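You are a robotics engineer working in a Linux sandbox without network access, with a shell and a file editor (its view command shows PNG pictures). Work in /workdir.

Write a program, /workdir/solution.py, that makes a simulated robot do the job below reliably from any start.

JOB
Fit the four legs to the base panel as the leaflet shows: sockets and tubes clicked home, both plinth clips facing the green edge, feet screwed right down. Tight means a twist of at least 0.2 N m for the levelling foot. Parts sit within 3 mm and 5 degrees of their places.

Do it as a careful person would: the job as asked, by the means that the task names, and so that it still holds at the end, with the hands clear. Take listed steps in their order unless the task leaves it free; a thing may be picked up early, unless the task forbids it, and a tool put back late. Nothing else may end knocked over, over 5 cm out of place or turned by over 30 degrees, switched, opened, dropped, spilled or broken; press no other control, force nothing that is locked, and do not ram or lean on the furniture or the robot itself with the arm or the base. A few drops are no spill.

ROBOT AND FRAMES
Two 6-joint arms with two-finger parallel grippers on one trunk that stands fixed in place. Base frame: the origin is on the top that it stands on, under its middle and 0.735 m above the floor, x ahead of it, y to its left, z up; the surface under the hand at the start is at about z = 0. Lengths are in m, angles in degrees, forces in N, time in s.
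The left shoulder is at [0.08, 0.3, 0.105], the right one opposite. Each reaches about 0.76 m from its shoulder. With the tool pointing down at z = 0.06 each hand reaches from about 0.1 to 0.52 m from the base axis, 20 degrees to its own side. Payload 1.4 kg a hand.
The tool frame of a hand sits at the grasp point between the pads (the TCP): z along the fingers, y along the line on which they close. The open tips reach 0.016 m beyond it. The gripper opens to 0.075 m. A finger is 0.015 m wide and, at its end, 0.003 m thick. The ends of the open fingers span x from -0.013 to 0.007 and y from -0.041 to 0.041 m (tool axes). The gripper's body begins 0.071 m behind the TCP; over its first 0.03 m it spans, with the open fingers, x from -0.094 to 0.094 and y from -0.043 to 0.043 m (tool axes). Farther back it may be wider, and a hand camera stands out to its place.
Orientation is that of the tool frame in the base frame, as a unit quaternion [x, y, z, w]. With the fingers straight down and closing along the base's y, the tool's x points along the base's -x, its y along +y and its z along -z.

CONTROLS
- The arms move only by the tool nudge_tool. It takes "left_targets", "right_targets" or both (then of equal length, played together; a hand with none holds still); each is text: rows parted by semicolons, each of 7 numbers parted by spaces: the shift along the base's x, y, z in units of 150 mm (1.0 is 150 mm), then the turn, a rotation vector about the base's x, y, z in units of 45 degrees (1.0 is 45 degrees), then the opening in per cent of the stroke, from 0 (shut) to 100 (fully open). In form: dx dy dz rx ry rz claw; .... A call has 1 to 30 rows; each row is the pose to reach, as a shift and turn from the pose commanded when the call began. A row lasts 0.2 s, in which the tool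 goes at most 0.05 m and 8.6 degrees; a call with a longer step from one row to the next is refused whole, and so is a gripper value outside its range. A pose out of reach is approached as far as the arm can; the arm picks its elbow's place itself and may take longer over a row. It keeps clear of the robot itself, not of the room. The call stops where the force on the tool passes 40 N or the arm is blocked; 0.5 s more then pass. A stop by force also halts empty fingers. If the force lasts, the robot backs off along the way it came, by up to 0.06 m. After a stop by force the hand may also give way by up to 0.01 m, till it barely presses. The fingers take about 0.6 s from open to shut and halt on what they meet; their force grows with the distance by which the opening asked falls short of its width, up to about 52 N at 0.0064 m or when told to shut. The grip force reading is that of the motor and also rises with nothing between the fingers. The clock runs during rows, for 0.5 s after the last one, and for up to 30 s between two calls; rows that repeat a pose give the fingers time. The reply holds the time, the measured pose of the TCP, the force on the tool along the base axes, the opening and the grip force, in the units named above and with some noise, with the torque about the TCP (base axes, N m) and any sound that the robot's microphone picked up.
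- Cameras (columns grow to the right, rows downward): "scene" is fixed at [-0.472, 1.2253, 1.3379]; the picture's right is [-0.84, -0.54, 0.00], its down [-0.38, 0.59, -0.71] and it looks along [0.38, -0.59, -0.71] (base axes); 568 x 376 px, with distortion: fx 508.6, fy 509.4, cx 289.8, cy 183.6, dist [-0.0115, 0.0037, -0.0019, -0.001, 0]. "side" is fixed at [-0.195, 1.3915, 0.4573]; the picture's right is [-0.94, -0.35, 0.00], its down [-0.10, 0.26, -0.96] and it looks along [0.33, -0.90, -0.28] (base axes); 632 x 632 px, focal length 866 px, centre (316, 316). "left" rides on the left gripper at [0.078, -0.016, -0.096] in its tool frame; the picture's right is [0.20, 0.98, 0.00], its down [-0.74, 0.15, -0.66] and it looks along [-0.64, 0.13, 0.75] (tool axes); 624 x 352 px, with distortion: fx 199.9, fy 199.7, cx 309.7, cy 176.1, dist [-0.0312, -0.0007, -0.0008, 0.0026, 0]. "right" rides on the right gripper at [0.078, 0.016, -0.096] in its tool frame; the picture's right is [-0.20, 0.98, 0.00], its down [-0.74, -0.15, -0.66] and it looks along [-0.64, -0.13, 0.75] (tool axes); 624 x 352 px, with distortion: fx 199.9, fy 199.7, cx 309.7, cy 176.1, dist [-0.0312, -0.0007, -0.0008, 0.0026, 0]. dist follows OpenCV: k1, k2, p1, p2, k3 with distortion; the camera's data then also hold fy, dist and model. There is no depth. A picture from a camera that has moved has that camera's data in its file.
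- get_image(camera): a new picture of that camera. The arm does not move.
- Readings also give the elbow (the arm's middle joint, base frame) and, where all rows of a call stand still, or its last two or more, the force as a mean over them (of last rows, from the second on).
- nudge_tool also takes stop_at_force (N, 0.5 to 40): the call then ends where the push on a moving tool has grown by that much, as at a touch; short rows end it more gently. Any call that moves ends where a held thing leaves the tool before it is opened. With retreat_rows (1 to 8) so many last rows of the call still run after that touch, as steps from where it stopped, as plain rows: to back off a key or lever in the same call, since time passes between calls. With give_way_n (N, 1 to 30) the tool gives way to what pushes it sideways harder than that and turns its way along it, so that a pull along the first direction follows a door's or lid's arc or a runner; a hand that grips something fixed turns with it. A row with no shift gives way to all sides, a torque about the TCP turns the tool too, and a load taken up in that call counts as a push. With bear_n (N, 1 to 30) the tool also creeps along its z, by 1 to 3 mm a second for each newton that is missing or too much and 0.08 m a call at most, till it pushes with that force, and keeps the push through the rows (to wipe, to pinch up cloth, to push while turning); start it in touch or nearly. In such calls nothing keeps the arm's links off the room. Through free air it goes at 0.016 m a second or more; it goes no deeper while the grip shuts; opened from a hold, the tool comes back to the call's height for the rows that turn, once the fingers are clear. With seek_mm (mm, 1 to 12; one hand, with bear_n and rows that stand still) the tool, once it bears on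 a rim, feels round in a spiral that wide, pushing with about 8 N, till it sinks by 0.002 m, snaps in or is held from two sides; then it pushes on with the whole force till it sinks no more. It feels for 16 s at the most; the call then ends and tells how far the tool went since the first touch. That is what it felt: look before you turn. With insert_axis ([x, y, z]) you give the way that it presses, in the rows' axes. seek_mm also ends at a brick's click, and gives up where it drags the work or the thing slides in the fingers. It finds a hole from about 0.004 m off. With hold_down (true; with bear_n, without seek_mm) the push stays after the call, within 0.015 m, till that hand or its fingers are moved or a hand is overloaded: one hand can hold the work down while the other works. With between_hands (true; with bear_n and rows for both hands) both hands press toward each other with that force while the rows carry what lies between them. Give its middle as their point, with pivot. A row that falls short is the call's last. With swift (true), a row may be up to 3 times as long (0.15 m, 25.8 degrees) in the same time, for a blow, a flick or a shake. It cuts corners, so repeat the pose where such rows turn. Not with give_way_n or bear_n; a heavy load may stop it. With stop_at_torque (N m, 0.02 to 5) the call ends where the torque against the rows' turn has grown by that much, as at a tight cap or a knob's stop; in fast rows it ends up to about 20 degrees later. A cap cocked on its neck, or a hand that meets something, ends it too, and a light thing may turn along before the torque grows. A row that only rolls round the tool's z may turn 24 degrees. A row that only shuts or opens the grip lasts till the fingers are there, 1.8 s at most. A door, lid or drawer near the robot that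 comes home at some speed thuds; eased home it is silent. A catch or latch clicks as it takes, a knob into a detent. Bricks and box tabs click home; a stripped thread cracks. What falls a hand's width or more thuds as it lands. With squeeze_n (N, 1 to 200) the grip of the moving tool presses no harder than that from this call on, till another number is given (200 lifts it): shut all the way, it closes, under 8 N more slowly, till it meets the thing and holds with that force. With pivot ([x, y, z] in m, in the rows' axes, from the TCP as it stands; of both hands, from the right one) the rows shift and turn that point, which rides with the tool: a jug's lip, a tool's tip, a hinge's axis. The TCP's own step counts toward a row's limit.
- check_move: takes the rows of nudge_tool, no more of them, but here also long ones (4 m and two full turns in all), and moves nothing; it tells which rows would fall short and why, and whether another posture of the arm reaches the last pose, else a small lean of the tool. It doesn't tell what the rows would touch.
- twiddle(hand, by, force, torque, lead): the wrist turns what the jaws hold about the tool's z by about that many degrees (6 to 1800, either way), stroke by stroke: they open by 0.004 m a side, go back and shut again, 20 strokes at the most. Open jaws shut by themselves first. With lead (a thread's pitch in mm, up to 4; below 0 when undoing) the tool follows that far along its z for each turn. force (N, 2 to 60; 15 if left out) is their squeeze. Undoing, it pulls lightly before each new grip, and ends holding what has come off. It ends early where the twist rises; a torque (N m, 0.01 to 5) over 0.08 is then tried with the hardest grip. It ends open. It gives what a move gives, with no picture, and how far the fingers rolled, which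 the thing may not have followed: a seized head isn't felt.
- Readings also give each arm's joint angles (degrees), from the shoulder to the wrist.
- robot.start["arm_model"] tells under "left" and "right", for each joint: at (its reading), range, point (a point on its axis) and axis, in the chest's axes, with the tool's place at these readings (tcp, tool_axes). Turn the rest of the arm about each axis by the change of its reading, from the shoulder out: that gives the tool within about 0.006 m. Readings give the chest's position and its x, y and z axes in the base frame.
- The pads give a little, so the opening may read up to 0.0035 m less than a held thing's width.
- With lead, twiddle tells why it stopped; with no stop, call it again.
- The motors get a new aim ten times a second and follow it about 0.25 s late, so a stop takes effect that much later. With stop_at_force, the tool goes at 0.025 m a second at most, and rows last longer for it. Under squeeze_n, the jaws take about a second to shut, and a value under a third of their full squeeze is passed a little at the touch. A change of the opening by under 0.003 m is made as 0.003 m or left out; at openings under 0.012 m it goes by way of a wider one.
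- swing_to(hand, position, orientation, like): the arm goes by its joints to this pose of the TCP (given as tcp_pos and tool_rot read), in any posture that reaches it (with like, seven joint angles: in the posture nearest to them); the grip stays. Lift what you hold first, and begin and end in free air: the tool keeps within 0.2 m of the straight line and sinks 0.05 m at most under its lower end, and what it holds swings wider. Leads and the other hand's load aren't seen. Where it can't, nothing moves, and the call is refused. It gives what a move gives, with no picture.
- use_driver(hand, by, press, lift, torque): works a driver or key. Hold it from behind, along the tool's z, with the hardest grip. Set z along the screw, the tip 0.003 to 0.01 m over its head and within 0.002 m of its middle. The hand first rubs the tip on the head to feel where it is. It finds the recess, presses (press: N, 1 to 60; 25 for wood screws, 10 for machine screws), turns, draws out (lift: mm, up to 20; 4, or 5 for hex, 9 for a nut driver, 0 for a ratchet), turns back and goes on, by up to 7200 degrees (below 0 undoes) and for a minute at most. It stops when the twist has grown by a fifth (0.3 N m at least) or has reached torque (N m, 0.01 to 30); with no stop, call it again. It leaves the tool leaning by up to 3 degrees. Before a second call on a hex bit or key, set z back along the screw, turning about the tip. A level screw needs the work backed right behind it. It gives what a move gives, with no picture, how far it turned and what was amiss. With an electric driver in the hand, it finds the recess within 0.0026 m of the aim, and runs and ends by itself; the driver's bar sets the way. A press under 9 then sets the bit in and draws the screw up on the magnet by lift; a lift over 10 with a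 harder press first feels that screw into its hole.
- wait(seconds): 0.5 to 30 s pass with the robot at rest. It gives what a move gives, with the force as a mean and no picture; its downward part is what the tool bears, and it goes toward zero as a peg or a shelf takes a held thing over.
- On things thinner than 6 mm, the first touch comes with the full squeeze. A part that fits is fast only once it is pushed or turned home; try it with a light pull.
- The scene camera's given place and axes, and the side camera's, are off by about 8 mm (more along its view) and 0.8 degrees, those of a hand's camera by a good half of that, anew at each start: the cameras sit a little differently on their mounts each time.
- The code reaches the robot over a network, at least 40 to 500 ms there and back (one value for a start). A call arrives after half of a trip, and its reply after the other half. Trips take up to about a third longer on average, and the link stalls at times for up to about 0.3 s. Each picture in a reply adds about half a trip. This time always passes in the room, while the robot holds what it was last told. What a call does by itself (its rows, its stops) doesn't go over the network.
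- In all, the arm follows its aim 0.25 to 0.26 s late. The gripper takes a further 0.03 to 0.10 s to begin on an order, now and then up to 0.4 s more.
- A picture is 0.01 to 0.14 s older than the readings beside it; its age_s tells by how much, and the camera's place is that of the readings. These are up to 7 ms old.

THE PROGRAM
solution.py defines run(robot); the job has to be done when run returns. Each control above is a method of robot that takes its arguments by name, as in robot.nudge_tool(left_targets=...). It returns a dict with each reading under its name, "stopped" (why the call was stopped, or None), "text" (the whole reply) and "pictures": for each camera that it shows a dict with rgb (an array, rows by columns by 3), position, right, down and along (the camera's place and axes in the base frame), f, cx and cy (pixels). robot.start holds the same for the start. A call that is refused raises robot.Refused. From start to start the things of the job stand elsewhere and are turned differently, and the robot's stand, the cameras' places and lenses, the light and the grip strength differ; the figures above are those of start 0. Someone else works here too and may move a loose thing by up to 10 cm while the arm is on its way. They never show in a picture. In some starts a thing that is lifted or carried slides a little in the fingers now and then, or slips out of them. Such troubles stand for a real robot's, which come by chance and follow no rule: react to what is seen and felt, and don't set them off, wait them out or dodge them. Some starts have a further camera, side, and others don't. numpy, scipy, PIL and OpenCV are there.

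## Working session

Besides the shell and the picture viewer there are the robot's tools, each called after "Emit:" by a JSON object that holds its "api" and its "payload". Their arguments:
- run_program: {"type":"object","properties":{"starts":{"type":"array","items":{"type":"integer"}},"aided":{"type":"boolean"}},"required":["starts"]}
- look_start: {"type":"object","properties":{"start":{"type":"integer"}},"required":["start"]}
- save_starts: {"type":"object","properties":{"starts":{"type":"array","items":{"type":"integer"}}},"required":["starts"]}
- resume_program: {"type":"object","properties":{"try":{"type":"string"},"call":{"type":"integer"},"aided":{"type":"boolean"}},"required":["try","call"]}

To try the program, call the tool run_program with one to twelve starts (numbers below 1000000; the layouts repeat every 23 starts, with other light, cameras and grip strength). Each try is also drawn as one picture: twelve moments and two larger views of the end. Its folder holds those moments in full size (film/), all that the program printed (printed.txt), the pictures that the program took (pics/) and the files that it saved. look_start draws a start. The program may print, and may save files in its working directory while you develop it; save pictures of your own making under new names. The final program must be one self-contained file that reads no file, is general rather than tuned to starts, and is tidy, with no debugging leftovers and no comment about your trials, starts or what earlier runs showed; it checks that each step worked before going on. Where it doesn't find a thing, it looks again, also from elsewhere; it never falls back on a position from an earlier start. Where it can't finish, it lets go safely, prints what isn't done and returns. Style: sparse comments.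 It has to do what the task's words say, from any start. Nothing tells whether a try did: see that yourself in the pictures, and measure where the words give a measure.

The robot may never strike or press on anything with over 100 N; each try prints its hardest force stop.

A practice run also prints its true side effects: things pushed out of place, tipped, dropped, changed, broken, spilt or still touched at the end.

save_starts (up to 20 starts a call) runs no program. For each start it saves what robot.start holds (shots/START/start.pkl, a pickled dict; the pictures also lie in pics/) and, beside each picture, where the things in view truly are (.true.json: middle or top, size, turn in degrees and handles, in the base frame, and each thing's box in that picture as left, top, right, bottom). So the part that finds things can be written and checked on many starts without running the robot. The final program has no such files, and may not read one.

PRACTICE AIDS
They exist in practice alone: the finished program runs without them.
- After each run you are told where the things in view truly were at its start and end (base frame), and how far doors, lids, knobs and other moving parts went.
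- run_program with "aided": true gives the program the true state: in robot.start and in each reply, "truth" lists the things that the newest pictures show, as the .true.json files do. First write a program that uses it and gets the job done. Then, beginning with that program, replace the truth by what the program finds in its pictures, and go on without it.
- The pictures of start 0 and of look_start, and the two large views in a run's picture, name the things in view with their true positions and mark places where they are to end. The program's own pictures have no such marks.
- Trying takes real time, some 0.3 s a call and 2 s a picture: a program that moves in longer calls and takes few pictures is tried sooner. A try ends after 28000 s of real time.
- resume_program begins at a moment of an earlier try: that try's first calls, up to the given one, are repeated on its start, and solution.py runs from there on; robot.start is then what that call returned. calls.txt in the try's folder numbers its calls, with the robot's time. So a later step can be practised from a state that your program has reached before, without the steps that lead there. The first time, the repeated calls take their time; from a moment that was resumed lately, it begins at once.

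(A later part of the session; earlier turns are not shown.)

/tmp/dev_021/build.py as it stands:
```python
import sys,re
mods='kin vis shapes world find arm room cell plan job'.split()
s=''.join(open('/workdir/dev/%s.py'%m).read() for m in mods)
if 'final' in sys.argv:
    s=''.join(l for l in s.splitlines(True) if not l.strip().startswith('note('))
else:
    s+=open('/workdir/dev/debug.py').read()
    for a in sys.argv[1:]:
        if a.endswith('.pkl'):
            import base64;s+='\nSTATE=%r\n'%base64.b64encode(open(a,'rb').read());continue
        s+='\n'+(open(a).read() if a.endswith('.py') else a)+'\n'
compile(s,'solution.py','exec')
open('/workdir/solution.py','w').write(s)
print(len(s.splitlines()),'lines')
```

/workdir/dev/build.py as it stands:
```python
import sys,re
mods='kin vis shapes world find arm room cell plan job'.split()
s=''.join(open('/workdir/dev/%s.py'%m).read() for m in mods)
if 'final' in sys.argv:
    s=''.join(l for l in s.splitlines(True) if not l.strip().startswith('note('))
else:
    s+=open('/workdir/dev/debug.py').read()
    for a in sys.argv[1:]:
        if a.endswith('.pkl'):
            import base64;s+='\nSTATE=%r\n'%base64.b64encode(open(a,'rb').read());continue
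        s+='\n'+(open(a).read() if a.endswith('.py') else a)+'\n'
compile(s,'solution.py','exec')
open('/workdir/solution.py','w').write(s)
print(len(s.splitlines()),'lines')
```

```bash
cd /workdir/dev; cat cell.py room.py
```

```text
# Looking round

FIRST_VIEWS = np.array([[25, -10, 100, 75, 40, -90], [0, 0, 85, 75, 40, -90], [-30, -5, 95, 75, 40, -90], [-35, -20, 100, 70, 0, 0]]) * DEG
COUNT = {'socket': 4, 'tube': 4, 'clip': 2, 'foot': 4}


def sight(shot, C, cells):
    """How well a camera at each of the poses C sees each spot of the table."""
    Q = apply(inv(C), np.c_[cells, np.full(len(cells), 0.02)])
    d2 = (Q ** 2).sum(-1)
    return shot.sees(Q.reshape(-1, 3), 15).reshape(d2.shape) * (C[..., 2, 3, None] ** 2 / d2) ** 3 / d2


class Cell(Room):
    def __init__(self, robot):
        self.belief, self.rng, self.last_seen = Belief(), np.random.default_rng(0), {}
        super().__init__([Arm(robot, hand, self.belief) for hand in SIGN])

    def travel(self, arm, goal, opening=None):
        if not np.isfinite(goal).all():
            raise Halted('the %s arm cannot reach there' % arm.hand)
        arm.resync()
        if opening is not None and abs(opening - arm.opening) > 0.002:
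            arm.grip(opening)
        path = self.route(arm, goal, self.rng) or self.route(arm, goal, self.rng, room=0.006)
        note('travel', arm.hand, goal / DEG, path and len(path))
        if path is None:
            raise Halted('the %s arm found no clear way' % arm.hand)
        arm.follow(path, 0.9)

    def park(self, arm):
        if np.abs(arm.q - mirrored(arm, PARKED)).max() > 10 * DEG:
            self.travel(arm, mirrored(arm, PARKED))

    def match(self, shot, things, least=0.0):
        """Learn from where the picture shows these things; gives their fits."""
        arm, fits = shot.arm, {}
        now = arm.q, arm.lean
        if shot.joints[0] is not arm.q:
            arm.moved(*shot.joints)
        for thing in things:
            if np.linalg.norm(thing.pose[:3, 3] - arm.camera[:3, 3]) < 0.6:
                fit = fits[thing] = Fit(shot, arm, thing, [o for o in self.parts if o is not thing], self.rng)
                fit.sound &= fit.quality > least
                if fit.sound:
                    self.belief.learn(fit.A, fit.H, fit.g)
        note('fits', shot, fits)
        if now[0] is not arm.q:
            arm.moved(*now)
        return fits

    def views(self, shots):
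        out = []
        for shot in shots:
            now = shot.arm.q, shot.arm.lean
            shot.arm.moved(*shot.joints)
            out.append((shot, shot.arm.camera))
            shot.arm.moved(*now)
        return out

    def calibrate(self, arm, shots):
        """Find the panel in the pictures and tie the arm's geometry to it."""
        guesses = [(*panel_guess(shot, C), shot, C) for shot, C in self.views(shots)]
        now = arm.q, arm.lean
        for score, T, shot, C in sorted(guesses, key=lambda g: -g[0]):
            if score > 1.2:
                if self.panel is None:
                    self.panel = Thing('panel', T)
                    self.belief.join(self.panel, spread(0.05, 0.0002, 0.02, 8))
                arm.moved(*shot.joints)
                H, back = np.diag(spread(0.012, 0.015, 6, 4) ** -2.0), inv(self.panel.T)
                self.belief.learn(adjoint(back) @ (self.panel.jacobian() - arm.jacobian(camera=True)), H, H @ twist(back @ arm.camera @ inv(C) @ T))
                arm.moved(*now)
                if any(fit.sound for fit in self.match(shot, [self.panel]).values()):
                    return sum(fit.sound for other in shots if other is not shot for fit in self.match(other, [self.panel]).values()) > 0
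        return False

    def scan(self, arm, cells, shots, most, need):
        """Take more pictures until these spots of the table are well seen."""
        Q = mirrored(arm, self.rng.uniform([-70, -25, 45, 45, -45, -110], [115, 55, 125, 84, 45, 110], (9000, 6)) * DEG)
        T = arm.frames(Q)[0]
        C = T @ arm.mount
        keep = np.flatnonzero((C[:, 2, 2] < -0.8) & (C[:, 2, 3] < 0.36) & (T[:, 2, 3] > 0.15))[:900]
        gains = sight(arm.shot, C[keep], cells)
        seen = sum(sight(shot, camera, cells) for shot, camera in self.views(shots)) + np.zeros(len(cells))
        for _ in range(most):
            gain = (np.sqrt(np.minimum(seen + gains, need)) - np.sqrt(np.minimum(seen, need))).mean(1) / np.sqrt(need)
            if gain.max() < 0.03:
                break
            for i in np.argsort(0.02 * np.abs(Q[keep] - arm.q).max(1) - gain / gain.max() * 0.2)[:60]:
                if self.clearance(arm, Q[keep[i]][None], arm.opening)[0] > 0.03 and self.route(arm, Q[keep[i]], self.rng):
                    self.travel(arm, Q[keep[i]])
                    shots.append(arm.look())
                    self.match(shots[-1], [self.panel])
                    seen += gains[i]
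                    break

    def add(self, kind, T):
        part = Thing(kind, T)
        self.belief.join(part, part.unrest())
        self.parts.append(part)
        return part

    def drop(self, part):
        """Forget a part that is not where it was thought to be."""
        self.last_seen[part.kind] = part.pose[:2, 3]
        self.parts.remove(part)
        self.belief.members.remove(part)

    def missing(self, kind):
        return COUNT[kind] - sum(p.kind == kind for p in self.parts)

    def over_panel(self):
        return np.abs(self.on_panel(GRID)).max(0) < 0.14

    def take_stock(self, views, area):
        """Check the loose parts in this area against the views, and add those that are new."""
        for part in [p for p in self.parts if p.parent is None and area[cell_of(p.T[:2, 3])]]:
            score = judge(best_views(views, part.T[:3, 3]), part.kind, part.T, [p for p in self.parts if p is not part], spread(0.002, 0, 0, 3), self.rng)[0]
            if 0 != score < 0.45:
                note('gone', part.kind, part.T[:3, 3], score)
                self.drop(part)
        for part in self.parts:
            area = area & (np.linalg.norm(GRID[:, :, None] - beads(part.kind, part.pose)[0][:, :2], axis=3).min(2) > 0.028)
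        new = []
        for score, kind, T in detect(views, area, PANEL_TOP * self.over_panel(), self.parts, self.rng):
            note('found', kind, score, T[:3, 3], T[:3, 2])
            if self.missing(kind) and all(clearance(kind, T, p.kind, p.pose) > -0.012 for p in self.parts):
                new.append(self.add(kind, T))
        return new

    def search(self, kind):
        """Look for a missing part, first near where one was last seen, then all over the table."""
        centre = self.last_seen.get(kind)
        for radius in (0.14, 0.3, 1.0) if centre is not None else (1.0, 1.0):
            distance = np.linalg.norm(GRID - (self.panel.T[:2, 3] if centre is None else centre), axis=2)
            area, shots = (self.table() | self.over_panel()) & (distance < radius), []
            nearest = np.linalg.norm(GRID - arm_base('left')[:2], axis=2) < np.linalg.norm(GRID - arm_base('right')[:2], axis=2) + 0.05
            for arm, share in zip(self.arms, (area & nearest, area & ~nearest)):
                if share.sum() > 0.2 * area.sum():
                    self.park(arm.other)
                    self.scan(arm, GRID[::8, ::8][share[::8, ::8]], shots, 3 + int(4 * radius), 14.0)
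            new = self.take_stock(self.views(shots), area)
            for shot in shots:
                self.match(shot, new)
            if not self.missing(kind):
                return

    def survey(self):
        shots = []
        for arm in self.arms:
            T = fk(arm.hand, arm.q)
            arm.swing(ik(arm.hand, shift((0.14 - T[2, 3]) * EZ) @ T))
        for arm in self.arms:
            own = []
            for q in [*FIRST_VIEWS, *(FIRST_VIEWS[::-1] + np.array([-12, 0, 0, 0, 0, 10]) * DEG)]:
                self.travel(arm, mirrored(arm, q), 0.0)
                own.append(arm.look())
                if len(own) % len(FIRST_VIEWS) == 0 and self.calibrate(arm, own):
                    break
            else:
                raise Halted('the panel was not found')
            shots += own
            v = -SIGN[arm.hand] * self.on_panel(GRID)[1]
            self.scan(arm, GRID[::8, ::8][(self.table() & (v > 0) & (v < 0.52))[::8, ::8]], shots, 6, 9.0)
            self.park(arm)
        views = self.views(shots)
        self.litter = litter(views, self.over_panel())
        self.take_stock(views, self.table())
        for arm in self.arms:
            self.belief.reset(arm.slot, 0.5 * arm.doubt)
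        self.belief.reset(self.panel.slot, spread(0.002, 0.0002, 0.02, 0.5))
        for shot in shots:
            self.match(shot, [self.panel] + self.parts)
        self.floor = 0.0

    def observe(self, arm, first=(), without=None):
        """Take a picture and bring all that it shows up to date."""
        shot = arm.look()
        rest = sorted((p for p in self.parts if p not in first and p is not without), key=lambda p: np.linalg.norm(p.pose[:3, 3] - arm.camera[:3, 3]))
        return self.match(shot, [self.panel, *rest[:8], *first])

    def viewpoints(self, arm, part, taken):
        """Joints from which the camera has the part in plain sight from the front, with their costs."""
        azimuth, tilt, gap, u, v = self.rng.uniform([-120, -25, 0.14, 0.15, 0.12], [120, 50, 0.28, 0.85, 0.6], (4000, 5)).T
        R, rays = tool_rot(azimuth * DEG, tilt * DEG), unit(arm.shot.rays(np.c_[u * arm.shot.w, v * arm.shot.h]))
        toward = -np.einsum('nij,nj->ni', R @ arm.mount[:3, :3], rays)
        Q = arm.readings_for(pose(R, part.pose[:3, 3] + gap[:, None] * toward - R @ arm.mount[:3, 3]))
        bearing = unit(toward[:, :2])
        cost = 0.1 * np.abs(Q - arm.q).max(1) + 4 * gap + 0.5 * bearing[:, 0] + 0.6 * np.abs(toward[:, 2] - 0.6) + sum(2 * np.maximum(bearing @ b - 0.6, 0) for b in taken)
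        whole = arm.shot.sees(((gap[:, None] * rays)[:, None] + 0.04 * ring(8)).reshape(-1, 3)).reshape(-1, 8).all(1)
        keep = np.flatnonzero((margin(Q) > 6 * DEG) & (toward[:, 2] > 0.3) & (toward[:, 2] < 0.85) & whole)
        keep = keep[np.argsort(cost[keep])[:150]]
        keep = keep[self.clearance(arm, Q[keep], STROKE, resting=True) > 0.02] if len(keep) else keep
        return [(cost[i], arm, Q[i], bearing[i]) for i in keep]

    def inspect(self, part, count):
        """Bring a hand's camera to up to count viewpoints of a part on the panel, one after another; yields that arm."""
        taken = []
        for _ in range(count):
            for _, arm, q, bearing in sorted((v for arm in self.arms for v in self.viewpoints(arm, part, taken)), key=lambda v: v[0]):
                back = inv(arm.frames(q)[0] @ arm.mount)
                if len(outline(arm.shot, part.shape, back @ part.pose, [(o.shape, back @ o.pose) for o in self.parts if o is not part]).Q) > 25:
                    self.park(arm.other)
                    self.travel(arm, q)
                    taken.append(bearing)
                    yield arm
                    break


# Keeping clear

LEAFLET = Shape(boxes=[([0, -0.205, -0.02], [0.025, 0.215, 0.305]), ([0, -0.14, -0.02], [0.1, 0.15, 0.26]), ([0, -1.0, -0.02], [0.1, -0.54, 0.33])])
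LEAFLET_ON_PANEL = pose(ry(20 * DEG), [0.162, 0, -PANEL_TOP])
SURROUNDINGS = Shape(boxes=[([0.37, -2, -0.1], [1, 2, 0.22]), ([-0.2, -1.2, -0.1], [0.16, -0.64, 0.05]), ([-0.3, 0.8, -0.1], [0.4, 1.3, 0.3])])
PARKED = np.array([95, -15, 100, 80, 0, 0]) * DEG


def mirrored(arm, q):
    return q * np.array([-1, 1, 1, 1, -1, -1]) ** (arm.hand == 'right')


def part_balls(kind):
    shape = SHAPES[kind]
    P = [r * ring(10) + z * EZ for r, z0, z1 in shape.cylinders for z in np.linspace(z0, z1, 2 + int((z1 - z0) / 0.025))]
    P += [np.array(np.meshgrid(*box.T)).reshape(3, -1).T for box in shape.boxes]
    return np.c_[np.vstack(P), np.zeros(len(np.vstack(P)))]


class Room:
    def __init__(self, arms):
        self.arms, self.panel, self.parts, self.floor = arms, None, [], 0.11
        arms[0].other, arms[1].other = arms[::-1]
        self.litter = np.ones(GRID.shape[:2], np.float32)

    def on_panel(self, grid):
        return np.moveaxis((grid - self.panel.T[:2, 3]) @ self.panel.T[:2, :2], -1, 0)

    def table(self, inset=0.0):
        """The cells round the panel where loose parts may lie."""
        u, v = self.on_panel(GRID)
        inside = (u < 0.35 - inset) & (np.abs(v) < 0.6 - 2 * inset) & (GRID[..., 0] > 0.02 + 2 * inset)
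        return inside & ~((u > 0.14 - inset) & (np.abs(v) < 0.2 + inset)) & (np.maximum(np.abs(u), np.abs(v)) > 0.145 + inset)

    def clearance(self, arm, Q, opening, load=None, skip=(), resting=False):
        """Least distance of the hand and forearm from anything for each row of joints; load is (kind, pose in the hand).

        A resting hand may come close to the table, and the other arm is taken as parked."""
        T, at = arm.frames(np.asarray(Q))
        balls = hand_balls(arm.hand, opening)
        if load:
            carried = part_balls(load[0])
            balls = np.vstack([balls, np.c_[apply(load[1], carried[:, :3]), carried[:, 3]]])
        P = np.concatenate([link_balls(at)[:, 4:], apply(T, balls[:, :3])], 1)
        radius = np.r_[[0.04] * 5, balls[:, 3]]
        scale = np.where(radius == 0, 4.0 if resting else 1.0, 1.0)
        D = np.minimum(scale * (P[..., 2] - self.floor), np.hypot(self.litter[cell_of(P[..., :2])], scale * np.maximum(P[..., 2] - PANEL_TOP, 0)))
        things = [(MAST, np.eye(4)), (SHOULDER, shift(arm_base(arm.hand)))] if load else []
        if self.panel:
            things += [(SURROUNDINGS, self.panel.T), (LEAFLET, self.panel.T @ LEAFLET_ON_PANEL)]
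        for shape, U in things:
            D = np.minimum(D, shape.distance(apply(inv(U), P)))
        for part in self.parts:
            if part not in skip and part is not arm.held:
                U = part.pose
                near = ((P - U[:3, 3]) ** 2).sum(2) < 0.13 ** 2
                D[near] = np.minimum(D[near], part.shape.distance(apply(inv(U), P[near])))
        least = (D - radius).min(1)
        U, joints = arm.other.frames(mirrored(arm.other, PARKED) if resting else arm.other.q)
        centres = np.vstack([link_balls(joints), apply(U, np.array([[-0.04, 0, -0.11], [-0.03, 0, -0.04], [0.05, 0, -0.1], [0, 0, 0]]))])
        few = np.r_[np.arange(5), np.arange(5, P.shape[1], 5), np.flatnonzero(radius > 0.02)]
        least = np.minimum(least, (np.linalg.norm(P[:, few, None] - centres, axis=3).min(2) - radius[few]).min(1) - 0.085)
        return np.minimum(least, elbow_room(arm.hand, np.asarray(Q)) - 0.004)

    def route(self, arm, goal, rng, start=None, opening=None, room=0.02):
        """Joint waypoints to the goal that keep clear of everything, or None."""
        start = arm.q if start is None else start
        load = arm.held and (arm.held.kind, arm.held.T)
        opening = max(arm.width, arm.opening) if opening is None else opening
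        ends = self.clearance(arm, [start, goal], opening, load)

        def free(a, b):
            n = 2 + int(np.abs((b - a) * [0.5, 0.5, 0.45, 0.25, 0.2, 0.12]).sum() / 0.025)
            Q = np.linspace(a, b, n + 1)
            tcp = fk(arm.hand, Q)[:, :3, 3]
            need = np.min([c - 0.003 + 12 * room * np.linalg.norm(tcp - fk(arm.hand, q)[:3, 3], axis=1) for c, q in zip(ends, (start, goal))], 0)
            return all((self.clearance(arm, Q[k], opening, load) > np.minimum(need[k], room)).all() for k in (slice(2, None, 4), slice(None)) if len(Q[k]))

        def lifted(q, by):
            return np.clip(q - by * np.array([0, 1, 0.3, -0.3, 0, 0]), LOW + 3 * DEG, HIGH - 3 * DEG)

        if free(start, goal):
            return [goal]
        for by in np.array([8, 16, 25, 36, 50]) * DEG:
            for path in ([lifted((start + goal) / 2, by)], [lifted(start, by)], [lifted(goal, by)], [lifted(start, by), lifted(goal, by)]):
                if all(free(a, b) for a, b in zip([start, *path], [*path, goal])):
                    return [*path, goal]
        trees = [[[start]], [[goal]]]
        for i in range(300):
            via = np.clip(lifted(start + rng.uniform(-0.1, 1.1) * (goal - start), rng.uniform(0, 45) * DEG) + rng.normal(0, 18 * DEG, 6),
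                          LOW + 4 * DEG, HIGH - 4 * DEG)
            if self.clearance(arm, [via], opening, load)[0] < room:
                continue
            linked = []
            for tree in trees:
                near = [p for p in [tree[0], min(tree, key=lambda p: np.abs(p[-1] - via).sum())] if free(p[-1], via)]
                if near:
                    tree.append(near[0] + [via])
                    linked.append(tree[-1])
            if len(linked) == 2:
                return linked[0][1:] + linked[1][-2::-1]
        return None
```

```bash
cd /workdir/dev; cat shapes.py world.py find.py
```

```text
class Panel(Shape):
    """Origin in the middle of the top face; the green edge is at -x."""
    holes = np.array([[x, y, 0] for x in (-0.09, 0.09) for y in (-0.085, 0.085)])
    bias = 0.0

    def __init__(self):
        green, back, side = -0.126, 0.14, 0.132
        super().__init__(boxes=[([-back, -side, -0.018], [back, side, 0])])
        c = ring(20)
        parts = [stroke([green, -side, 0], [green, side, 0], 70, EX), stroke([back, -side, 0], [back, side, 0], 60, -EX)]
        parts += [stroke([green, s * side, 0], [back, s * side, 0], 60, -s * EY) for s in (-1, 1)]
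        parts += [(h + 0.0077 * c, np.cross(EZ, c), c) for h in self.holes]
        self.lines = [np.vstack(v).astype(float) for v in zip(*parts)]

    def edges(self, eye, step):
        return self.lines


class Clip(Shape):
    """Origin in the middle of the ring; the plate faces +x. It is grey, and its top face is the brightest."""
    bias, contrast, bore, dark = 0.0, 0.05, 0.0178, False

    def __init__(self, rim=0.0213, neck=0.007, inner=0.031, outer=0.035, wing=0.0235, top=0.009):
        super().__init__([(rim, -top, top)], [([rim - 0.002, -neck, -top], [inner, neck, top]), ([inner, -wing, -top], [outer, wing, top])])
        c = ring(30)
        k = c[(c[:, 0] < 0) | (np.abs(c[:, 1]) * rim > neck + 0.002)]
        parts = [(self.bore * c, np.cross(EZ, c), c), (rim * k, np.cross(EZ, k), -k), stroke([outer, -wing, 0], [outer, wing, 0], 14, -EX)]
        for s in (-1, 1):
            parts += [stroke([inner, s * (neck + 0.001), 0], [inner, s * wing, 0], 5, EX), stroke([rim, s * neck, 0], [inner, s * neck, 0], 4, -s * EY)]
        self.lines = [np.vstack(v).astype(float) for v in zip(*parts)]

    def edges(self, eye, step):
        (rim, _, top), (low, high) = self.cylinders[0], self.boxes[1]
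        P, T, N = self.lines
        facing = (((eye - P) * N).sum(1) < 0)[:, None]
        parts = [(P + top * EZ, T, N * facing), ((P - top * EZ)[facing[:, 0]], T[facing[:, 0]], 0 * N[facing[:, 0]])]
        corners = [np.array([x, y, 0]) for x in (low[0], high[0]) for y in (low[1], high[1])]
        corners += [rim * rz(np.arctan2(eye[1], eye[0]) + s * np.arccos(min(rim / np.hypot(*eye[:2]), 1)))[:, 0] for s in (-1, 1)]
        parts += [stroke(c - 0.8 * top * EZ, c + 0.8 * top * EZ, 5, 0 * EZ) for c in corners if np.hypot(*eye[:2]) > 0.4 * eye[2]]
        P, T, N = (np.vstack(v) for v in zip(*parts))
        free = self.depth(eye, P - eye, -0.0001) > 1
        return P[free], T[free], N[free]


SHAPES = {'panel': Panel(), 'clip': Clip(),
          'socket': Shape([(0.007, -0.022, -0.010), (0.029, -0.010, -0.0055), (0.0215, -0.0055, 0.022)]),
          'tube': Shape([(0.017, -0.0535, 0.02), (0.0151, 0.02, 0.0535)]),
          'foot': Shape([(0.0205, -0.021, 0.009), (0.0287, 0.009, 0.021)])}


# What is known of the arms and the parts

class Belief:
    """One covariance over the errors of both arms' geometry and of the places of all things."""
    size = 80 + 6 * 40

    def __init__(self):
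        self.P = np.zeros((self.size, self.size))
        self.members = []

    def join(self, member, sigma):
        taken = np.zeros(self.size + 1, bool)
        for m in self.members:
            taken[m.slot] = True
        start = next(i for i in range(self.size) if not taken[i:i + len(sigma)].any())
        member.slot, member.belief = slice(start, start + len(sigma)), self
        self.members.append(member)
        self.reset(member.slot, sigma)

    def reset(self, slot, sigma):
        self.P[slot], self.P[:, slot] = 0, 0
        self.P[slot, slot] = np.diag(np.square(sigma))

    def learn(self, A, H, g):
        """Take in a measurement of A @ error, with information matrix H and gradient g."""
        PA = self.P @ A.T
        M = np.linalg.inv(np.eye(len(H)) + H @ A @ PA)
        self.P -= PA @ M @ H @ PA.T
        self.P = (self.P + self.P.T) / 2
        step = PA @ M @ g
        for m in self.members:
            m.correct(step[m.slot])


def spread(xy, z, tilt, yaw):
    return np.array([xy, xy, z, tilt * DEG, tilt * DEG, yaw * DEG])


class Thing:
    """A part, placed in the frame of its parent: the room (None), another thing or a hand."""

    def __init__(self, kind, T, parent=None):
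        self.kind, self.shape, self.T, self.parent, self.below, self.presses = kind, SHAPES[kind], T, parent, [], 0

    @property
    def pose(self):
        return self.T if self.parent is None else self.parent.pose @ self.T

    def correct(self, d):
        if d.any():
            self.T = pose(nudge(d)[:3, :3] @ self.T[:3, :3], self.T[:3, 3] + d[:3])

    def jacobian(self):
        J = np.zeros((6, Belief.size)) if self.parent is None else self.parent.jacobian()
        J[:, self.slot] = adjoint((np.eye(4) if self.parent is None else self.parent.pose) @ shift(self.T[:3, 3]))
        return J

    def unrest(self):
        """How far a part that lies loose may be from its guessed pose."""
        return spread(0.003, 0.0004, 1.5 if 0.1 < abs(self.T[2, 2]) < 0.98 else 0.3, 5)

    def loosen(self, sigma):
        self.belief.P[self.slot, self.slot] += np.diag(np.square(sigma))

    def attach(self, parent):
        """From now on the thing moves with this parent."""
        before, T = self.jacobian(), self.pose
        self.parent, self.T = parent, T if parent is None else inv(parent.pose) @ T
        after = self.jacobian()
        own = after[:, self.slot].copy()
        after[:, self.slot] = 0
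        A, P = np.linalg.solve(own, before - after), self.belief.P
        rows = A @ P
        P[self.slot], P[:, self.slot] = rows, rows.T
        P[self.slot, self.slot] = rows @ A.T

    def bind(self, rows, misses, sigmas):
        """Take it as measured that rows @ (shift and turn in the parent's frame) = misses."""
        A = np.zeros((len(rows), Belief.size))
        A[:, self.slot] = rows
        H = np.diag(np.array(sigmas) ** -2.0)
        self.belief.learn(A, H, H @ misses)


class Linkage:
    """Where a hand and its camera truly are, given the joint readings."""
    OFFSET, LASH, FLEX, JITTER, BASE, MOUNT = (slice(a, b) for a, b in ((0, 6), (6, 12), (12, 18), (18, 24), (24, 30), (30, 36)))
    JITTER_SIGMA = np.array([0.06, 0.05, 0.05, 0.1, 0.08, 0.08]) * DEG

    def __init__(self, hand, belief):
        self.hand = hand
        self.x = np.r_[np.zeros(6), np.array([-0.14, -0.04, -0.02, -0.02, -0.08, -0.05, 0, 0.04, 0.05, 0.45, 0.45, 0]) * DEG,
                       np.zeros(18)]
        self.doubt = np.r_[np.array([0.8, 0.8, 0.8, 2.2, 1.6, 3, *[0.05] * 6, 0, 0.03, 0.03, 0.25, 0.25, 0]) * DEG,
                           self.JITTER_SIGMA, spread(0.006, 0.003, 0.8, 0), spread(0.003, 0.003, 0.3, 0.3)]
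        belief.join(self, self.doubt)
        self.q, self.lean, self.load = np.zeros(6), np.zeros(6), np.zeros(6)

    def correct(self, d):
        self.x += d

    def moved(self, q, lean):
        self.q, self.lean = q, lean
        self.x[self.JITTER] = 0
        self.belief.reset(slice(self.slot.start + self.JITTER.start, self.slot.start + self.JITTER.stop), self.JITTER_SIGMA)

    def stand(self):
        b = shift(arm_base(self.hand))
        return b @ nudge(self.x[self.BASE]) @ inv(b)

    def sag(self, q):
        return self.x[self.OFFSET] + self.x[self.FLEX] * weight_torque(*chain(self.hand, q))

    def angles(self):
        return self.q + self.sag(self.q) + self.x[self.LASH] * self.lean + self.x[self.JITTER] + self.x[self.FLEX] * self.load

    @property
    def pose(self):
        return self.stand() @ fk(self.hand, self.angles())

    @property
    def mount(self):
        return camera_mount(self.hand) @ nudge(self.x[self.MOUNT])

    @property
    def camera(self):
        return self.pose @ self.mount

    def readings_for(self, T):
        """The joint readings at which the tool truly is at T."""
        q = ik(self.hand, inv(self.stand()) @ T)
        return q - self.sag(q - self.x[self.OFFSET])

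    def frames(self, q):
        """The true tool pose and joint places for the readings q."""
        T, at, _ = chain(self.hand, q + self.sag(q))
        return self.stand() @ T, apply(self.stand(), at)

    def jacobian(self, camera=False):
        T, at, axes = chain(self.hand, self.angles())
        turn = adjoint(self.stand()) @ np.r_[np.cross(at, axes).T, axes.T]
        J = np.zeros((6, Belief.size))
        J[:, self.slot] = np.c_[turn, turn * self.lean, turn * (weight_torque(T, at, axes) + self.load), turn,
                                adjoint(shift(arm_base(self.hand))), adjoint(self.camera) * camera]
        return J


def covariance_root(S):
    w, V = np.linalg.eigh(S)
    return V * np.sqrt(np.maximum(w, 0))


class Fit:
    """The best match of a thing's outline in one picture, within what is known of its place."""

    def __init__(self, shot, link, thing, others, rng):
        self.quality, self.count, self.sound = 0.0, 0, False
        C = inv(link.camera)
        X = C @ thing.pose
        rest = [(o.shape, C @ o.pose) for o in others]
        e = outline(shot, thing.shape, X, rest)
        if len(e.Q) < 12:
            return
        self.A = adjoint(C) @ (thing.jacobian() - link.jacobian(camera=True))
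        S = self.A @ link.belief.P @ self.A.T
        L = covariance_root(S)
        z = np.zeros(6)
        if ((e.J @ L) ** 2).sum(1).mean() > 1.3 ** 2:
            z = L @ search([e.group(L, 70, thing.shape.contrast)], rng)[0]
        for reach, scale in ((3.0, 1.5), (2.5, 1.0), (2.0, 0.7), (2.0, 0.6)):
            e = outline(shot, thing.shape, nudge(z) @ X, rest)
            if len(e.Q) < 12:
                return
            off, rise = e.find(reach)
            off += thing.shape.bias
            w = np.minimum(rise / 0.12, 1) ** 2 / (1 + (off / scale) ** 2) ** 2
            w /= 0.3 ** 2 * (1 + w.sum() / 30)
            J = np.c_[e.J, np.ones(len(w))]
            H, g = J.T @ (J * w[:, None]), J.T @ (w * off)
            H[6, 6] += 1 / 0.15 ** 2
            self.H = H[:6, :6] - np.outer(H[:6, 6], H[:6, 6]) / H[6, 6]
            self.g = g[:6] - H[:6, 6] * g[6] / H[6, 6] + self.H @ z
            pull = np.linalg.solve(np.eye(6) + self.H @ S, self.g)
            last, z = z, S @ pull
        good = (rise > 0.04) & (np.abs(off - e.J @ (z - last)) < 0.8)
        self.edges, self.good, self.count, self.quality, self.surprise = e, good, len(good), good.mean(), np.sqrt(max(pull @ z, 0))
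        self.sound = self.count > (30 if thing.kind == 'panel' else 15) and self.quality > 0.6 and self.surprise < 5


CELL = 0.0025
GRID = np.stack(np.meshgrid(np.arange(-0.05, 0.8, CELL), np.arange(-0.65, 0.8, CELL), indexing='ij'), -1)
PANEL_TOP = 0.018


def cell_of(xy):
    return tuple(np.moveaxis(np.clip(((xy - GRID[0, 0]) / CELL + 0.5).astype(int), 0, np.array(GRID.shape[:2]) - 1), -1, 0))


def top_view(shot, camera, image, z, grid=GRID):
    """The image laid on the level plane at height z, and where it is valid."""
    Q = apply(inv(camera), np.dstack([grid, np.full(grid.shape[:2], z)]))
    valid = shot.sees(Q.reshape(-1, 3)).reshape(Q.shape[:2])
    return cv2.remap(image, shot.project(Q).astype(np.float32), None, cv2.INTER_LINEAR), valid


def panel_guess(shot, camera):
    """A score and a rough pose for the best white square with a green edge."""
    rgb, valid = top_view(shot, camera, shot.rgb, PANEL_TOP, GRID[::2, ::2])
    if valid.sum() < 2000:
        return 0.0, None
    tone = np.log(rgb + 8.0)
    tone -= np.median(tone[valid], 0)
    white = cv2.erode(np.clip(tone.min(2) / 0.2, -1, 1).astype(np.float32), np.ones((2, 2))) * valid
    green = np.clip((tone[..., 1] - tone[..., 0] - 0.1) / 0.15, 0, 1).astype(np.float32) * valid
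    green = cv2.dilate(green, np.ones((5, 5)))
    cells = np.stack(np.meshgrid(*[np.arange(-48, 49) * 2 * CELL] * 2, indexing='ij'), -1)
    best = 0.0, None
    for yaw in np.arange(0, 360, 6) * DEG:
        u, v = np.moveaxis(cells @ rz(yaw)[:2, :2], 2, 0)
        size = np.maximum(np.abs(u), np.abs(v))
        inside, around, edge = size < 0.12, (size > 0.14) & (size < 0.17), (np.abs(u + 0.133) < 0.004) & (np.abs(v) < 0.13)
        score = (cv2.filter2D(white, -1, inside / inside.sum() - 0.6 * around / around.sum(), borderType=cv2.BORDER_CONSTANT) +
                 cv2.filter2D(green, -1, edge / edge.sum() - 2.0 * inside / inside.sum(), borderType=cv2.BORDER_CONSTANT))
        at = np.unravel_index(score.argmax(), score.shape)
        if score[at] > best[0]:
            best = score[at], pose(rz(yaw), [*GRID[::2, ::2][at], PANEL_TOP])
    return best


def mosaic(views):
    """Brightness seen from above, 1 on the bare table, and how well each cell was seen."""
    total, weights = 0, 1e-6
    for shot, C in views:
        value, valid = top_view(shot, C, shot.rgb.max(2).astype(np.float32), 0.019)
        d2 = ((GRID - C[:2, 3]) ** 2).sum(2) + C[2, 3] ** 2
        w = valid * (C[2, 3] ** 2 / d2) ** 3 / d2
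        if w.max() > 0.3:
            total, weights = total + w * value / np.median(value[w > 0.1 * w.max()]), weights + w
    return np.where(weights > 0.1, total / weights, 1).astype(np.float32), weights


def litter(views, known):
    """Distance from each cell to the nearest coloured thing, such as a wooden block."""
    total, weights = 0, 1e-6
    for shot, C in views:
        rgb, valid = top_view(shot, C, shot.rgb, 0.018)
        d2 = ((GRID - C[:2, 3]) ** 2).sum(2) + C[2, 3] ** 2
        w = valid * (C[2, 3] ** 2 / d2) ** 3 / d2
        if w.max() > 0.3:
            tone = np.log(rgb + np.float32(25))
            tone -= np.median(tone[w > 0.1 * w.max()], 0)
            total, weights = total + w * (np.ptp(tone, axis=2) > 0.2) * (tone.max(2) > -0.45), weights + w
    coloured = cv2.morphologyEx((total / weights > 0.5).astype(np.uint8), cv2.MORPH_OPEN, np.ones((3, 3)))
    return cv2.distanceTransform((1 - coloured) * ~known, cv2.DIST_L2, 5) * CELL


def peaks(score, least, apart):
    n = int(2 * apart / CELL) | 1
    found = []
    for at in sorted(np.argwhere((score >= cv2.dilate(score, np.ones((5, 5)))) & (score > least)), key=lambda at: -score[tuple(at)]):
        if all(np.abs(at - other).max() > n // 2 for other in found):
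            found.append(at)
    return [tuple(at) for at in found]


def sightings(views, allowed):
    """Rough guesses from the view from above: lists of (kind, pose) that may explain one spot."""
    bright, _ = mosaic(views)
    dark = np.clip((0.72 - bright) / 0.2, 0, 1)
    cells = np.stack(np.meshgrid(*[np.arange(-28, 29) * CELL] * 2, indexing='ij'), -1)
    r = np.linalg.norm(cells, axis=2)

    def contrast(image, inside, around, weight):
        return cv2.filter2D(image, -1, inside / inside.sum() - weight * around / around.sum()) * allowed

    for at in peaks(contrast(dark, r < 0.022, (r > 0.036) & (r < 0.046), 0.7), 0.4, 0.015)[:30]:
        x, y = GRID[at]
        yield ([(kind, shift([x, y, z])) for kind, z in (('foot', 0.021), ('socket', 0.022), ('socket', 0.028), ('tube', 0.0535))] +
               [('socket', pose(rz(a) @ ry(27.5 * DEG), [x, y, 0.022])) for a in np.arange(0, 360, 45) * DEG])
    yaws, scores = np.arange(0, 180, 7.5) * DEG, []
    for yaw in yaws:
        u, v = np.abs(np.moveaxis(cells @ rz(yaw)[:2, :2], 2, 0))
        scores.append(contrast(dark, (u < 0.05) & (v < 0.013), (u < 0.066) & (v < 0.03) & ((u > 0.058) | (v > 0.022)), 0.7))
    for at in peaks(np.max(scores, 0), 0.55, 0.015)[:20]:
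        yaw = yaws[np.argmax([s[at] for s in scores])]
        yield [('tube', pose(rz(yaw + flip) @ ry(np.pi / 2), [*GRID[at], 0.017])) for flip in (0, np.pi)]
    yaws, scores = np.arange(0, 360, 15) * DEG, []
    pale = np.clip(bright, 0.5, 1.3)
    for yaw in yaws:
        u, v = np.moveaxis(cells @ rz(yaw)[:2, :2], 2, 0)
        v = np.abs(v)
        face = (np.abs(r - 0.0192) < 0.002) | ((u > 0.019) & (u < 0.035) & (v < 0.007)) | ((np.abs(u - 0.0335) < 0.002) & (v < 0.023))
        shade = (r < 0.017) + 0.8 * ((u > 0.012) & (u < 0.032) & (v < 0.021) & (r > 0.021)) + 0.3 * (np.abs(r - 0.0235) < 0.003)
        scores.append(likeness(pale, cv2.GaussianBlur(-np.minimum(shade, 1) * ~face, (0, 0), 0.6), (r < 0.027) | ((u > 0) & (u < 0.04) & (v < 0.026))))
    for at in peaks(np.max(scores, 0) * allowed, 0.6, 0.015)[:6]:
        yield [('clip', pose(rz(yaws[np.argmax([s[at] for s in scores])] + a), [*GRID[at], 0.009])) for a in np.arange(0, 360, 45) * DEG]


def likeness(image, pattern, window):
    """Normalised correlation with the pattern inside the window."""
    w = window / window.sum()
    pattern = (pattern - (pattern * w).sum()) * window
    variance = cv2.filter2D(image * image, -1, w) - cv2.filter2D(image, -1, w) ** 2
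    return cv2.filter2D(image, -1, pattern * w) / np.sqrt((np.maximum(variance, 0) + 0.03 ** 2) * (pattern ** 2 * w).sum())


def judge(views, kind, T, others, sigma, rng):
    """Slide and turn a guess on the table to where it best fits all views; gives its score and pose."""
    groups = []
    for shot, C in views:
        back = inv(C)
        e = outline(shot, SHAPES[kind], back @ T, [(o.shape, back @ o.pose) for o in others])
        if len(e.Q) >= 12:
            groups.append(e.group(adjoint(back @ shift(T[:3, 3])) * sigma, 36, SHAPES[kind].contrast))
    if not groups:
        return 0.0, T
    x, score = search([(*group, flow[..., sigma > 0]) for *group, flow in groups], rng, 150)
    d = np.zeros(6)
    d[sigma > 0] = x * sigma[sigma > 0]
    return score - 0.08 * (kind == 'clip'), pose(nudge(d)[:3, :3] @ T[:3, :3], T[:3, 3] + d[:3])


def evidence(shot, back, shape, T, others):
    """How much a picture speaks for the shape being at T: edges that show count for it, missing ones against it."""
    edges = outline(shot, shape, back @ T, [(o.shape, back @ o.pose) for o in others])
    if not len(edges.Q):
        return 0.0
    off, rise = edges.find(2.0)
    return (np.minimum(rise / 0.06, 1) * np.exp(-0.5 * off ** 2) - 0.45).sum()


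def best_views(views, p, most=5):
    rated = []
    for shot, C in views:
        d = C[:3, 3] - p
        seen = shot.sees(apply(inv(C), p + 0.02 * ring(8))).mean()
        rated.append(seen ** 2 * d[2] / np.linalg.norm(d) ** 2.5)
    return [views[i] for i in np.argsort(rated)[::-1][:most] if rated[i] > 0.25 * max(rated) > 0]


def detect(views, allowed, ground, others, rng):
    """(score, kind, pose) of the parts seen, best first, no two in one place."""
    rated = []
    for guesses in sightings(views, allowed):
        guesses = [(kind, shift(ground[cell_of(T[:2, 3])] * EZ) @ T) for kind, T in guesses]
        near = best_views(views, guesses[0][1][:3, 3])
        tried = sorted([(*judge(near[:3], kind, T, others, spread(0.006, 0, 0, 10), rng), kind) for kind, T in guesses], key=lambda t: -t[0])
        rated += [(*judge(near, kind, T, others, spread(0.002, 0, 0, 6), rng), kind) for score, T, kind in tried[:4] if score > 0.15]
    found = []
    for score, T, kind in sorted(rated, key=lambda t: -t[0]):
        if score > 0.56 and all(clearance(kind, T, k, U) > -0.008 for _, k, U in found):
            found.append((score, kind, T))
    return found


def beads(kind, T):
    """Centres and the radius of spheres that roughly fill a part."""
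    if kind == 'tube':
        return apply(T, np.linspace(-0.04, 0.04, 7)[:, None] * EZ), 0.017
    return T[None, :3, 3], 0.025


def clearance(kind, T, other, U):
    (a, ra), (b, rb) = beads(kind, T), beads(other, U)
    return np.linalg.norm((a[:, None] - b)[..., :2], axis=2).min() - ra - rb
```

```bash
cd /workdir/dev; export OMP_NUM_THREADS=1 OPENBLAS_NUM_THREADS=1; python3 build.py; cat debug.py; wc -l /workdir/solution.py
```

```text
2057 lines

import pickle, traceback
np.set_printoptions(linewidth=250, suppress=True, precision=3)
MM = np.array([1e3, 1e3, 1e3, 57.3, 57.3, 57.3])
DBG = dict(time=0.0, calls=0, pic=0, truth=[])
TRUE_NAME = {'socket': 'leg socket', 'tube': 'leg tube', 'foot': 'levelling foot', 'clip': 'plinth clip'}


def fmt(a):
    if isinstance(a, (float, np.floating)):
        return '%.4g' % a
    if isinstance(a, np.ndarray):
        big = np.nanmax(np.abs(np.where(np.isfinite(a), a, 0)), initial=0) > 1.0001
        return str(np.round(a, 1 if big else 3).tolist()).replace(',', '').replace('1000.0', '-').replace('inf', '-')
    return str(a)


def note(tag, *args):
    if tag == 'fits':
        shot, fits = args
        im = cv2.resize(shot.rgb, None, fx=1.5, fy=1.5, interpolation=cv2.INTER_CUBIC)
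        edge = cv2.morphologyEx(cv2.resize(shot.hidden, im.shape[1::-1], interpolation=cv2.INTER_NEAREST), cv2.MORPH_GRADIENT, np.ones((2, 2))) > 0
        im[edge] = (70, 70, 160)
        for f in fits.values():
            if f.count:
                for u, g in zip(f.edges.uv, f.good):
                    cv2.circle(im, tuple(np.round(((u + 0.5) * 1.5 - 0.5) * 16).astype(int).tolist()), 10, ((0, 255, 0) if f.sound else (255, 255, 0)) if g else (255, 0, 0), -1, cv2.LINE_AA, 4)
        DBG['pic'] += 1
        cv2.imwrite('v%03d.jpg' % DBG['pic'], im[:, :, ::-1], [cv2.IMWRITE_JPEG_QUALITY, 88])
        args = ['v%03d' % DBG['pic']] + ['%s%d/%.2f/%.1f%s' % (t.kind[0], f.count, f.quality, f.surprise, '' if f.sound else '!') for t, f in fits.items() if f.count]
    if tag == 'checkpoint':
        with open('state%04d.pkl' % DBG['calls'], 'wb') as f:
            f.write(freeze(args[0]))
        args = []
    if tag == 'truth':
        arm, part = args
        near = [t for t in DBG['truth'] if t['name'] == TRUE_NAME[part.kind]]
        near.sort(key=lambda t: np.linalg.norm(np.array(t['centre']) - part.pose[:3, 3]))
        args = [part.pose[:3, 3]] + [(t['centre'], t['yaw'], t['tilt']) for t in near[:1]]
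    with open('notes.txt', 'a') as f:
        f.write('%.0f #%d %s %s\n' % (DBG['time'], DBG['calls'], tag, ' '.join(fmt(a) for a in args)))


def freeze(job):
    import io, pickle, zlib
    named = {id(v): k for k, v in globals().items() if isinstance(v, type) and v.__module__ == Cell.__module__}
    named[id(type(job))] = 'JOB'
    named.update({id(v): 'SHAPES[%r]' % k for k, v in SHAPES.items()})

    class P(pickle.Pickler):
        def persistent_id(self, o):
            return 'ROBOT' if o is job.arms[0].robot else named.get(id(o))

        def reducer_override(self, o):
            if isinstance(o, Shot):
                return object.__new__, (Shot,), {k: v for k, v in vars(o).items() if k not in ('rgb', 'gray', 'slopes')}
            return (object.__new__, (type(o),), vars(o)) if id(type(o)) in named else NotImplemented
    out = io.BytesIO()
    P(out).dump((job, dict(DBG)))
    return zlib.compress(out.getvalue())


def thaw(blob, robot):
    import io, pickle, zlib

    class U(pickle.Unpickler):
        def persistent_load(self, name):
            return robot if name == 'ROBOT' else eval(name)
    job, dbg = U(io.BytesIO(zlib.decompress(blob))).load()
    DBG.update(dbg)
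    return job


class Tap:
    def __init__(self, robot):
        self.robot, self.start = robot, robot.start
        self.Refused = robot.Refused

    def __getattr__(self, name):
        def call(**kw):
            r = getattr(self.robot, name)(**kw)
            DBG['calls'] += 1
            with open('replies.pkl', 'ab') as f:
                pickle.dump((DBG['calls'], name, kw, {k: ({c: {a: b for a, b in p.items() if a != 'rgb'} for c, p in v.items()} if k == 'pictures' else v) for k, v in r.items() if k != 'truth' or name == 'get_image'}), f)
            DBG['time'] = r.get('time', DBG['time'])
            DBG['truth'] = r.get('truth') or DBG['truth']
            odd = [t for t in r['text'].split('\n') if not t.startswith(('left', 'right', 'time', 'chest', 'truth', 'stops so')) and name != 'get_image']
            if odd:
                note('said', odd)
            return r
        return call


_run, JOB = run, Job


def run(robot):
    try:
        if 'STATE' in globals():
            import base64
            tap = Tap(robot)
            job = thaw(base64.b64decode(STATE), tap)
            globals()['Job'] = lambda robot: job
            _run(tap)
        else:
            _run(Tap(robot))
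    except Exception:
        note('crash', traceback.format_exc())
        print(traceback.format_exc()[-400:])
    note('end')
2057 /workdir/solution.py
```

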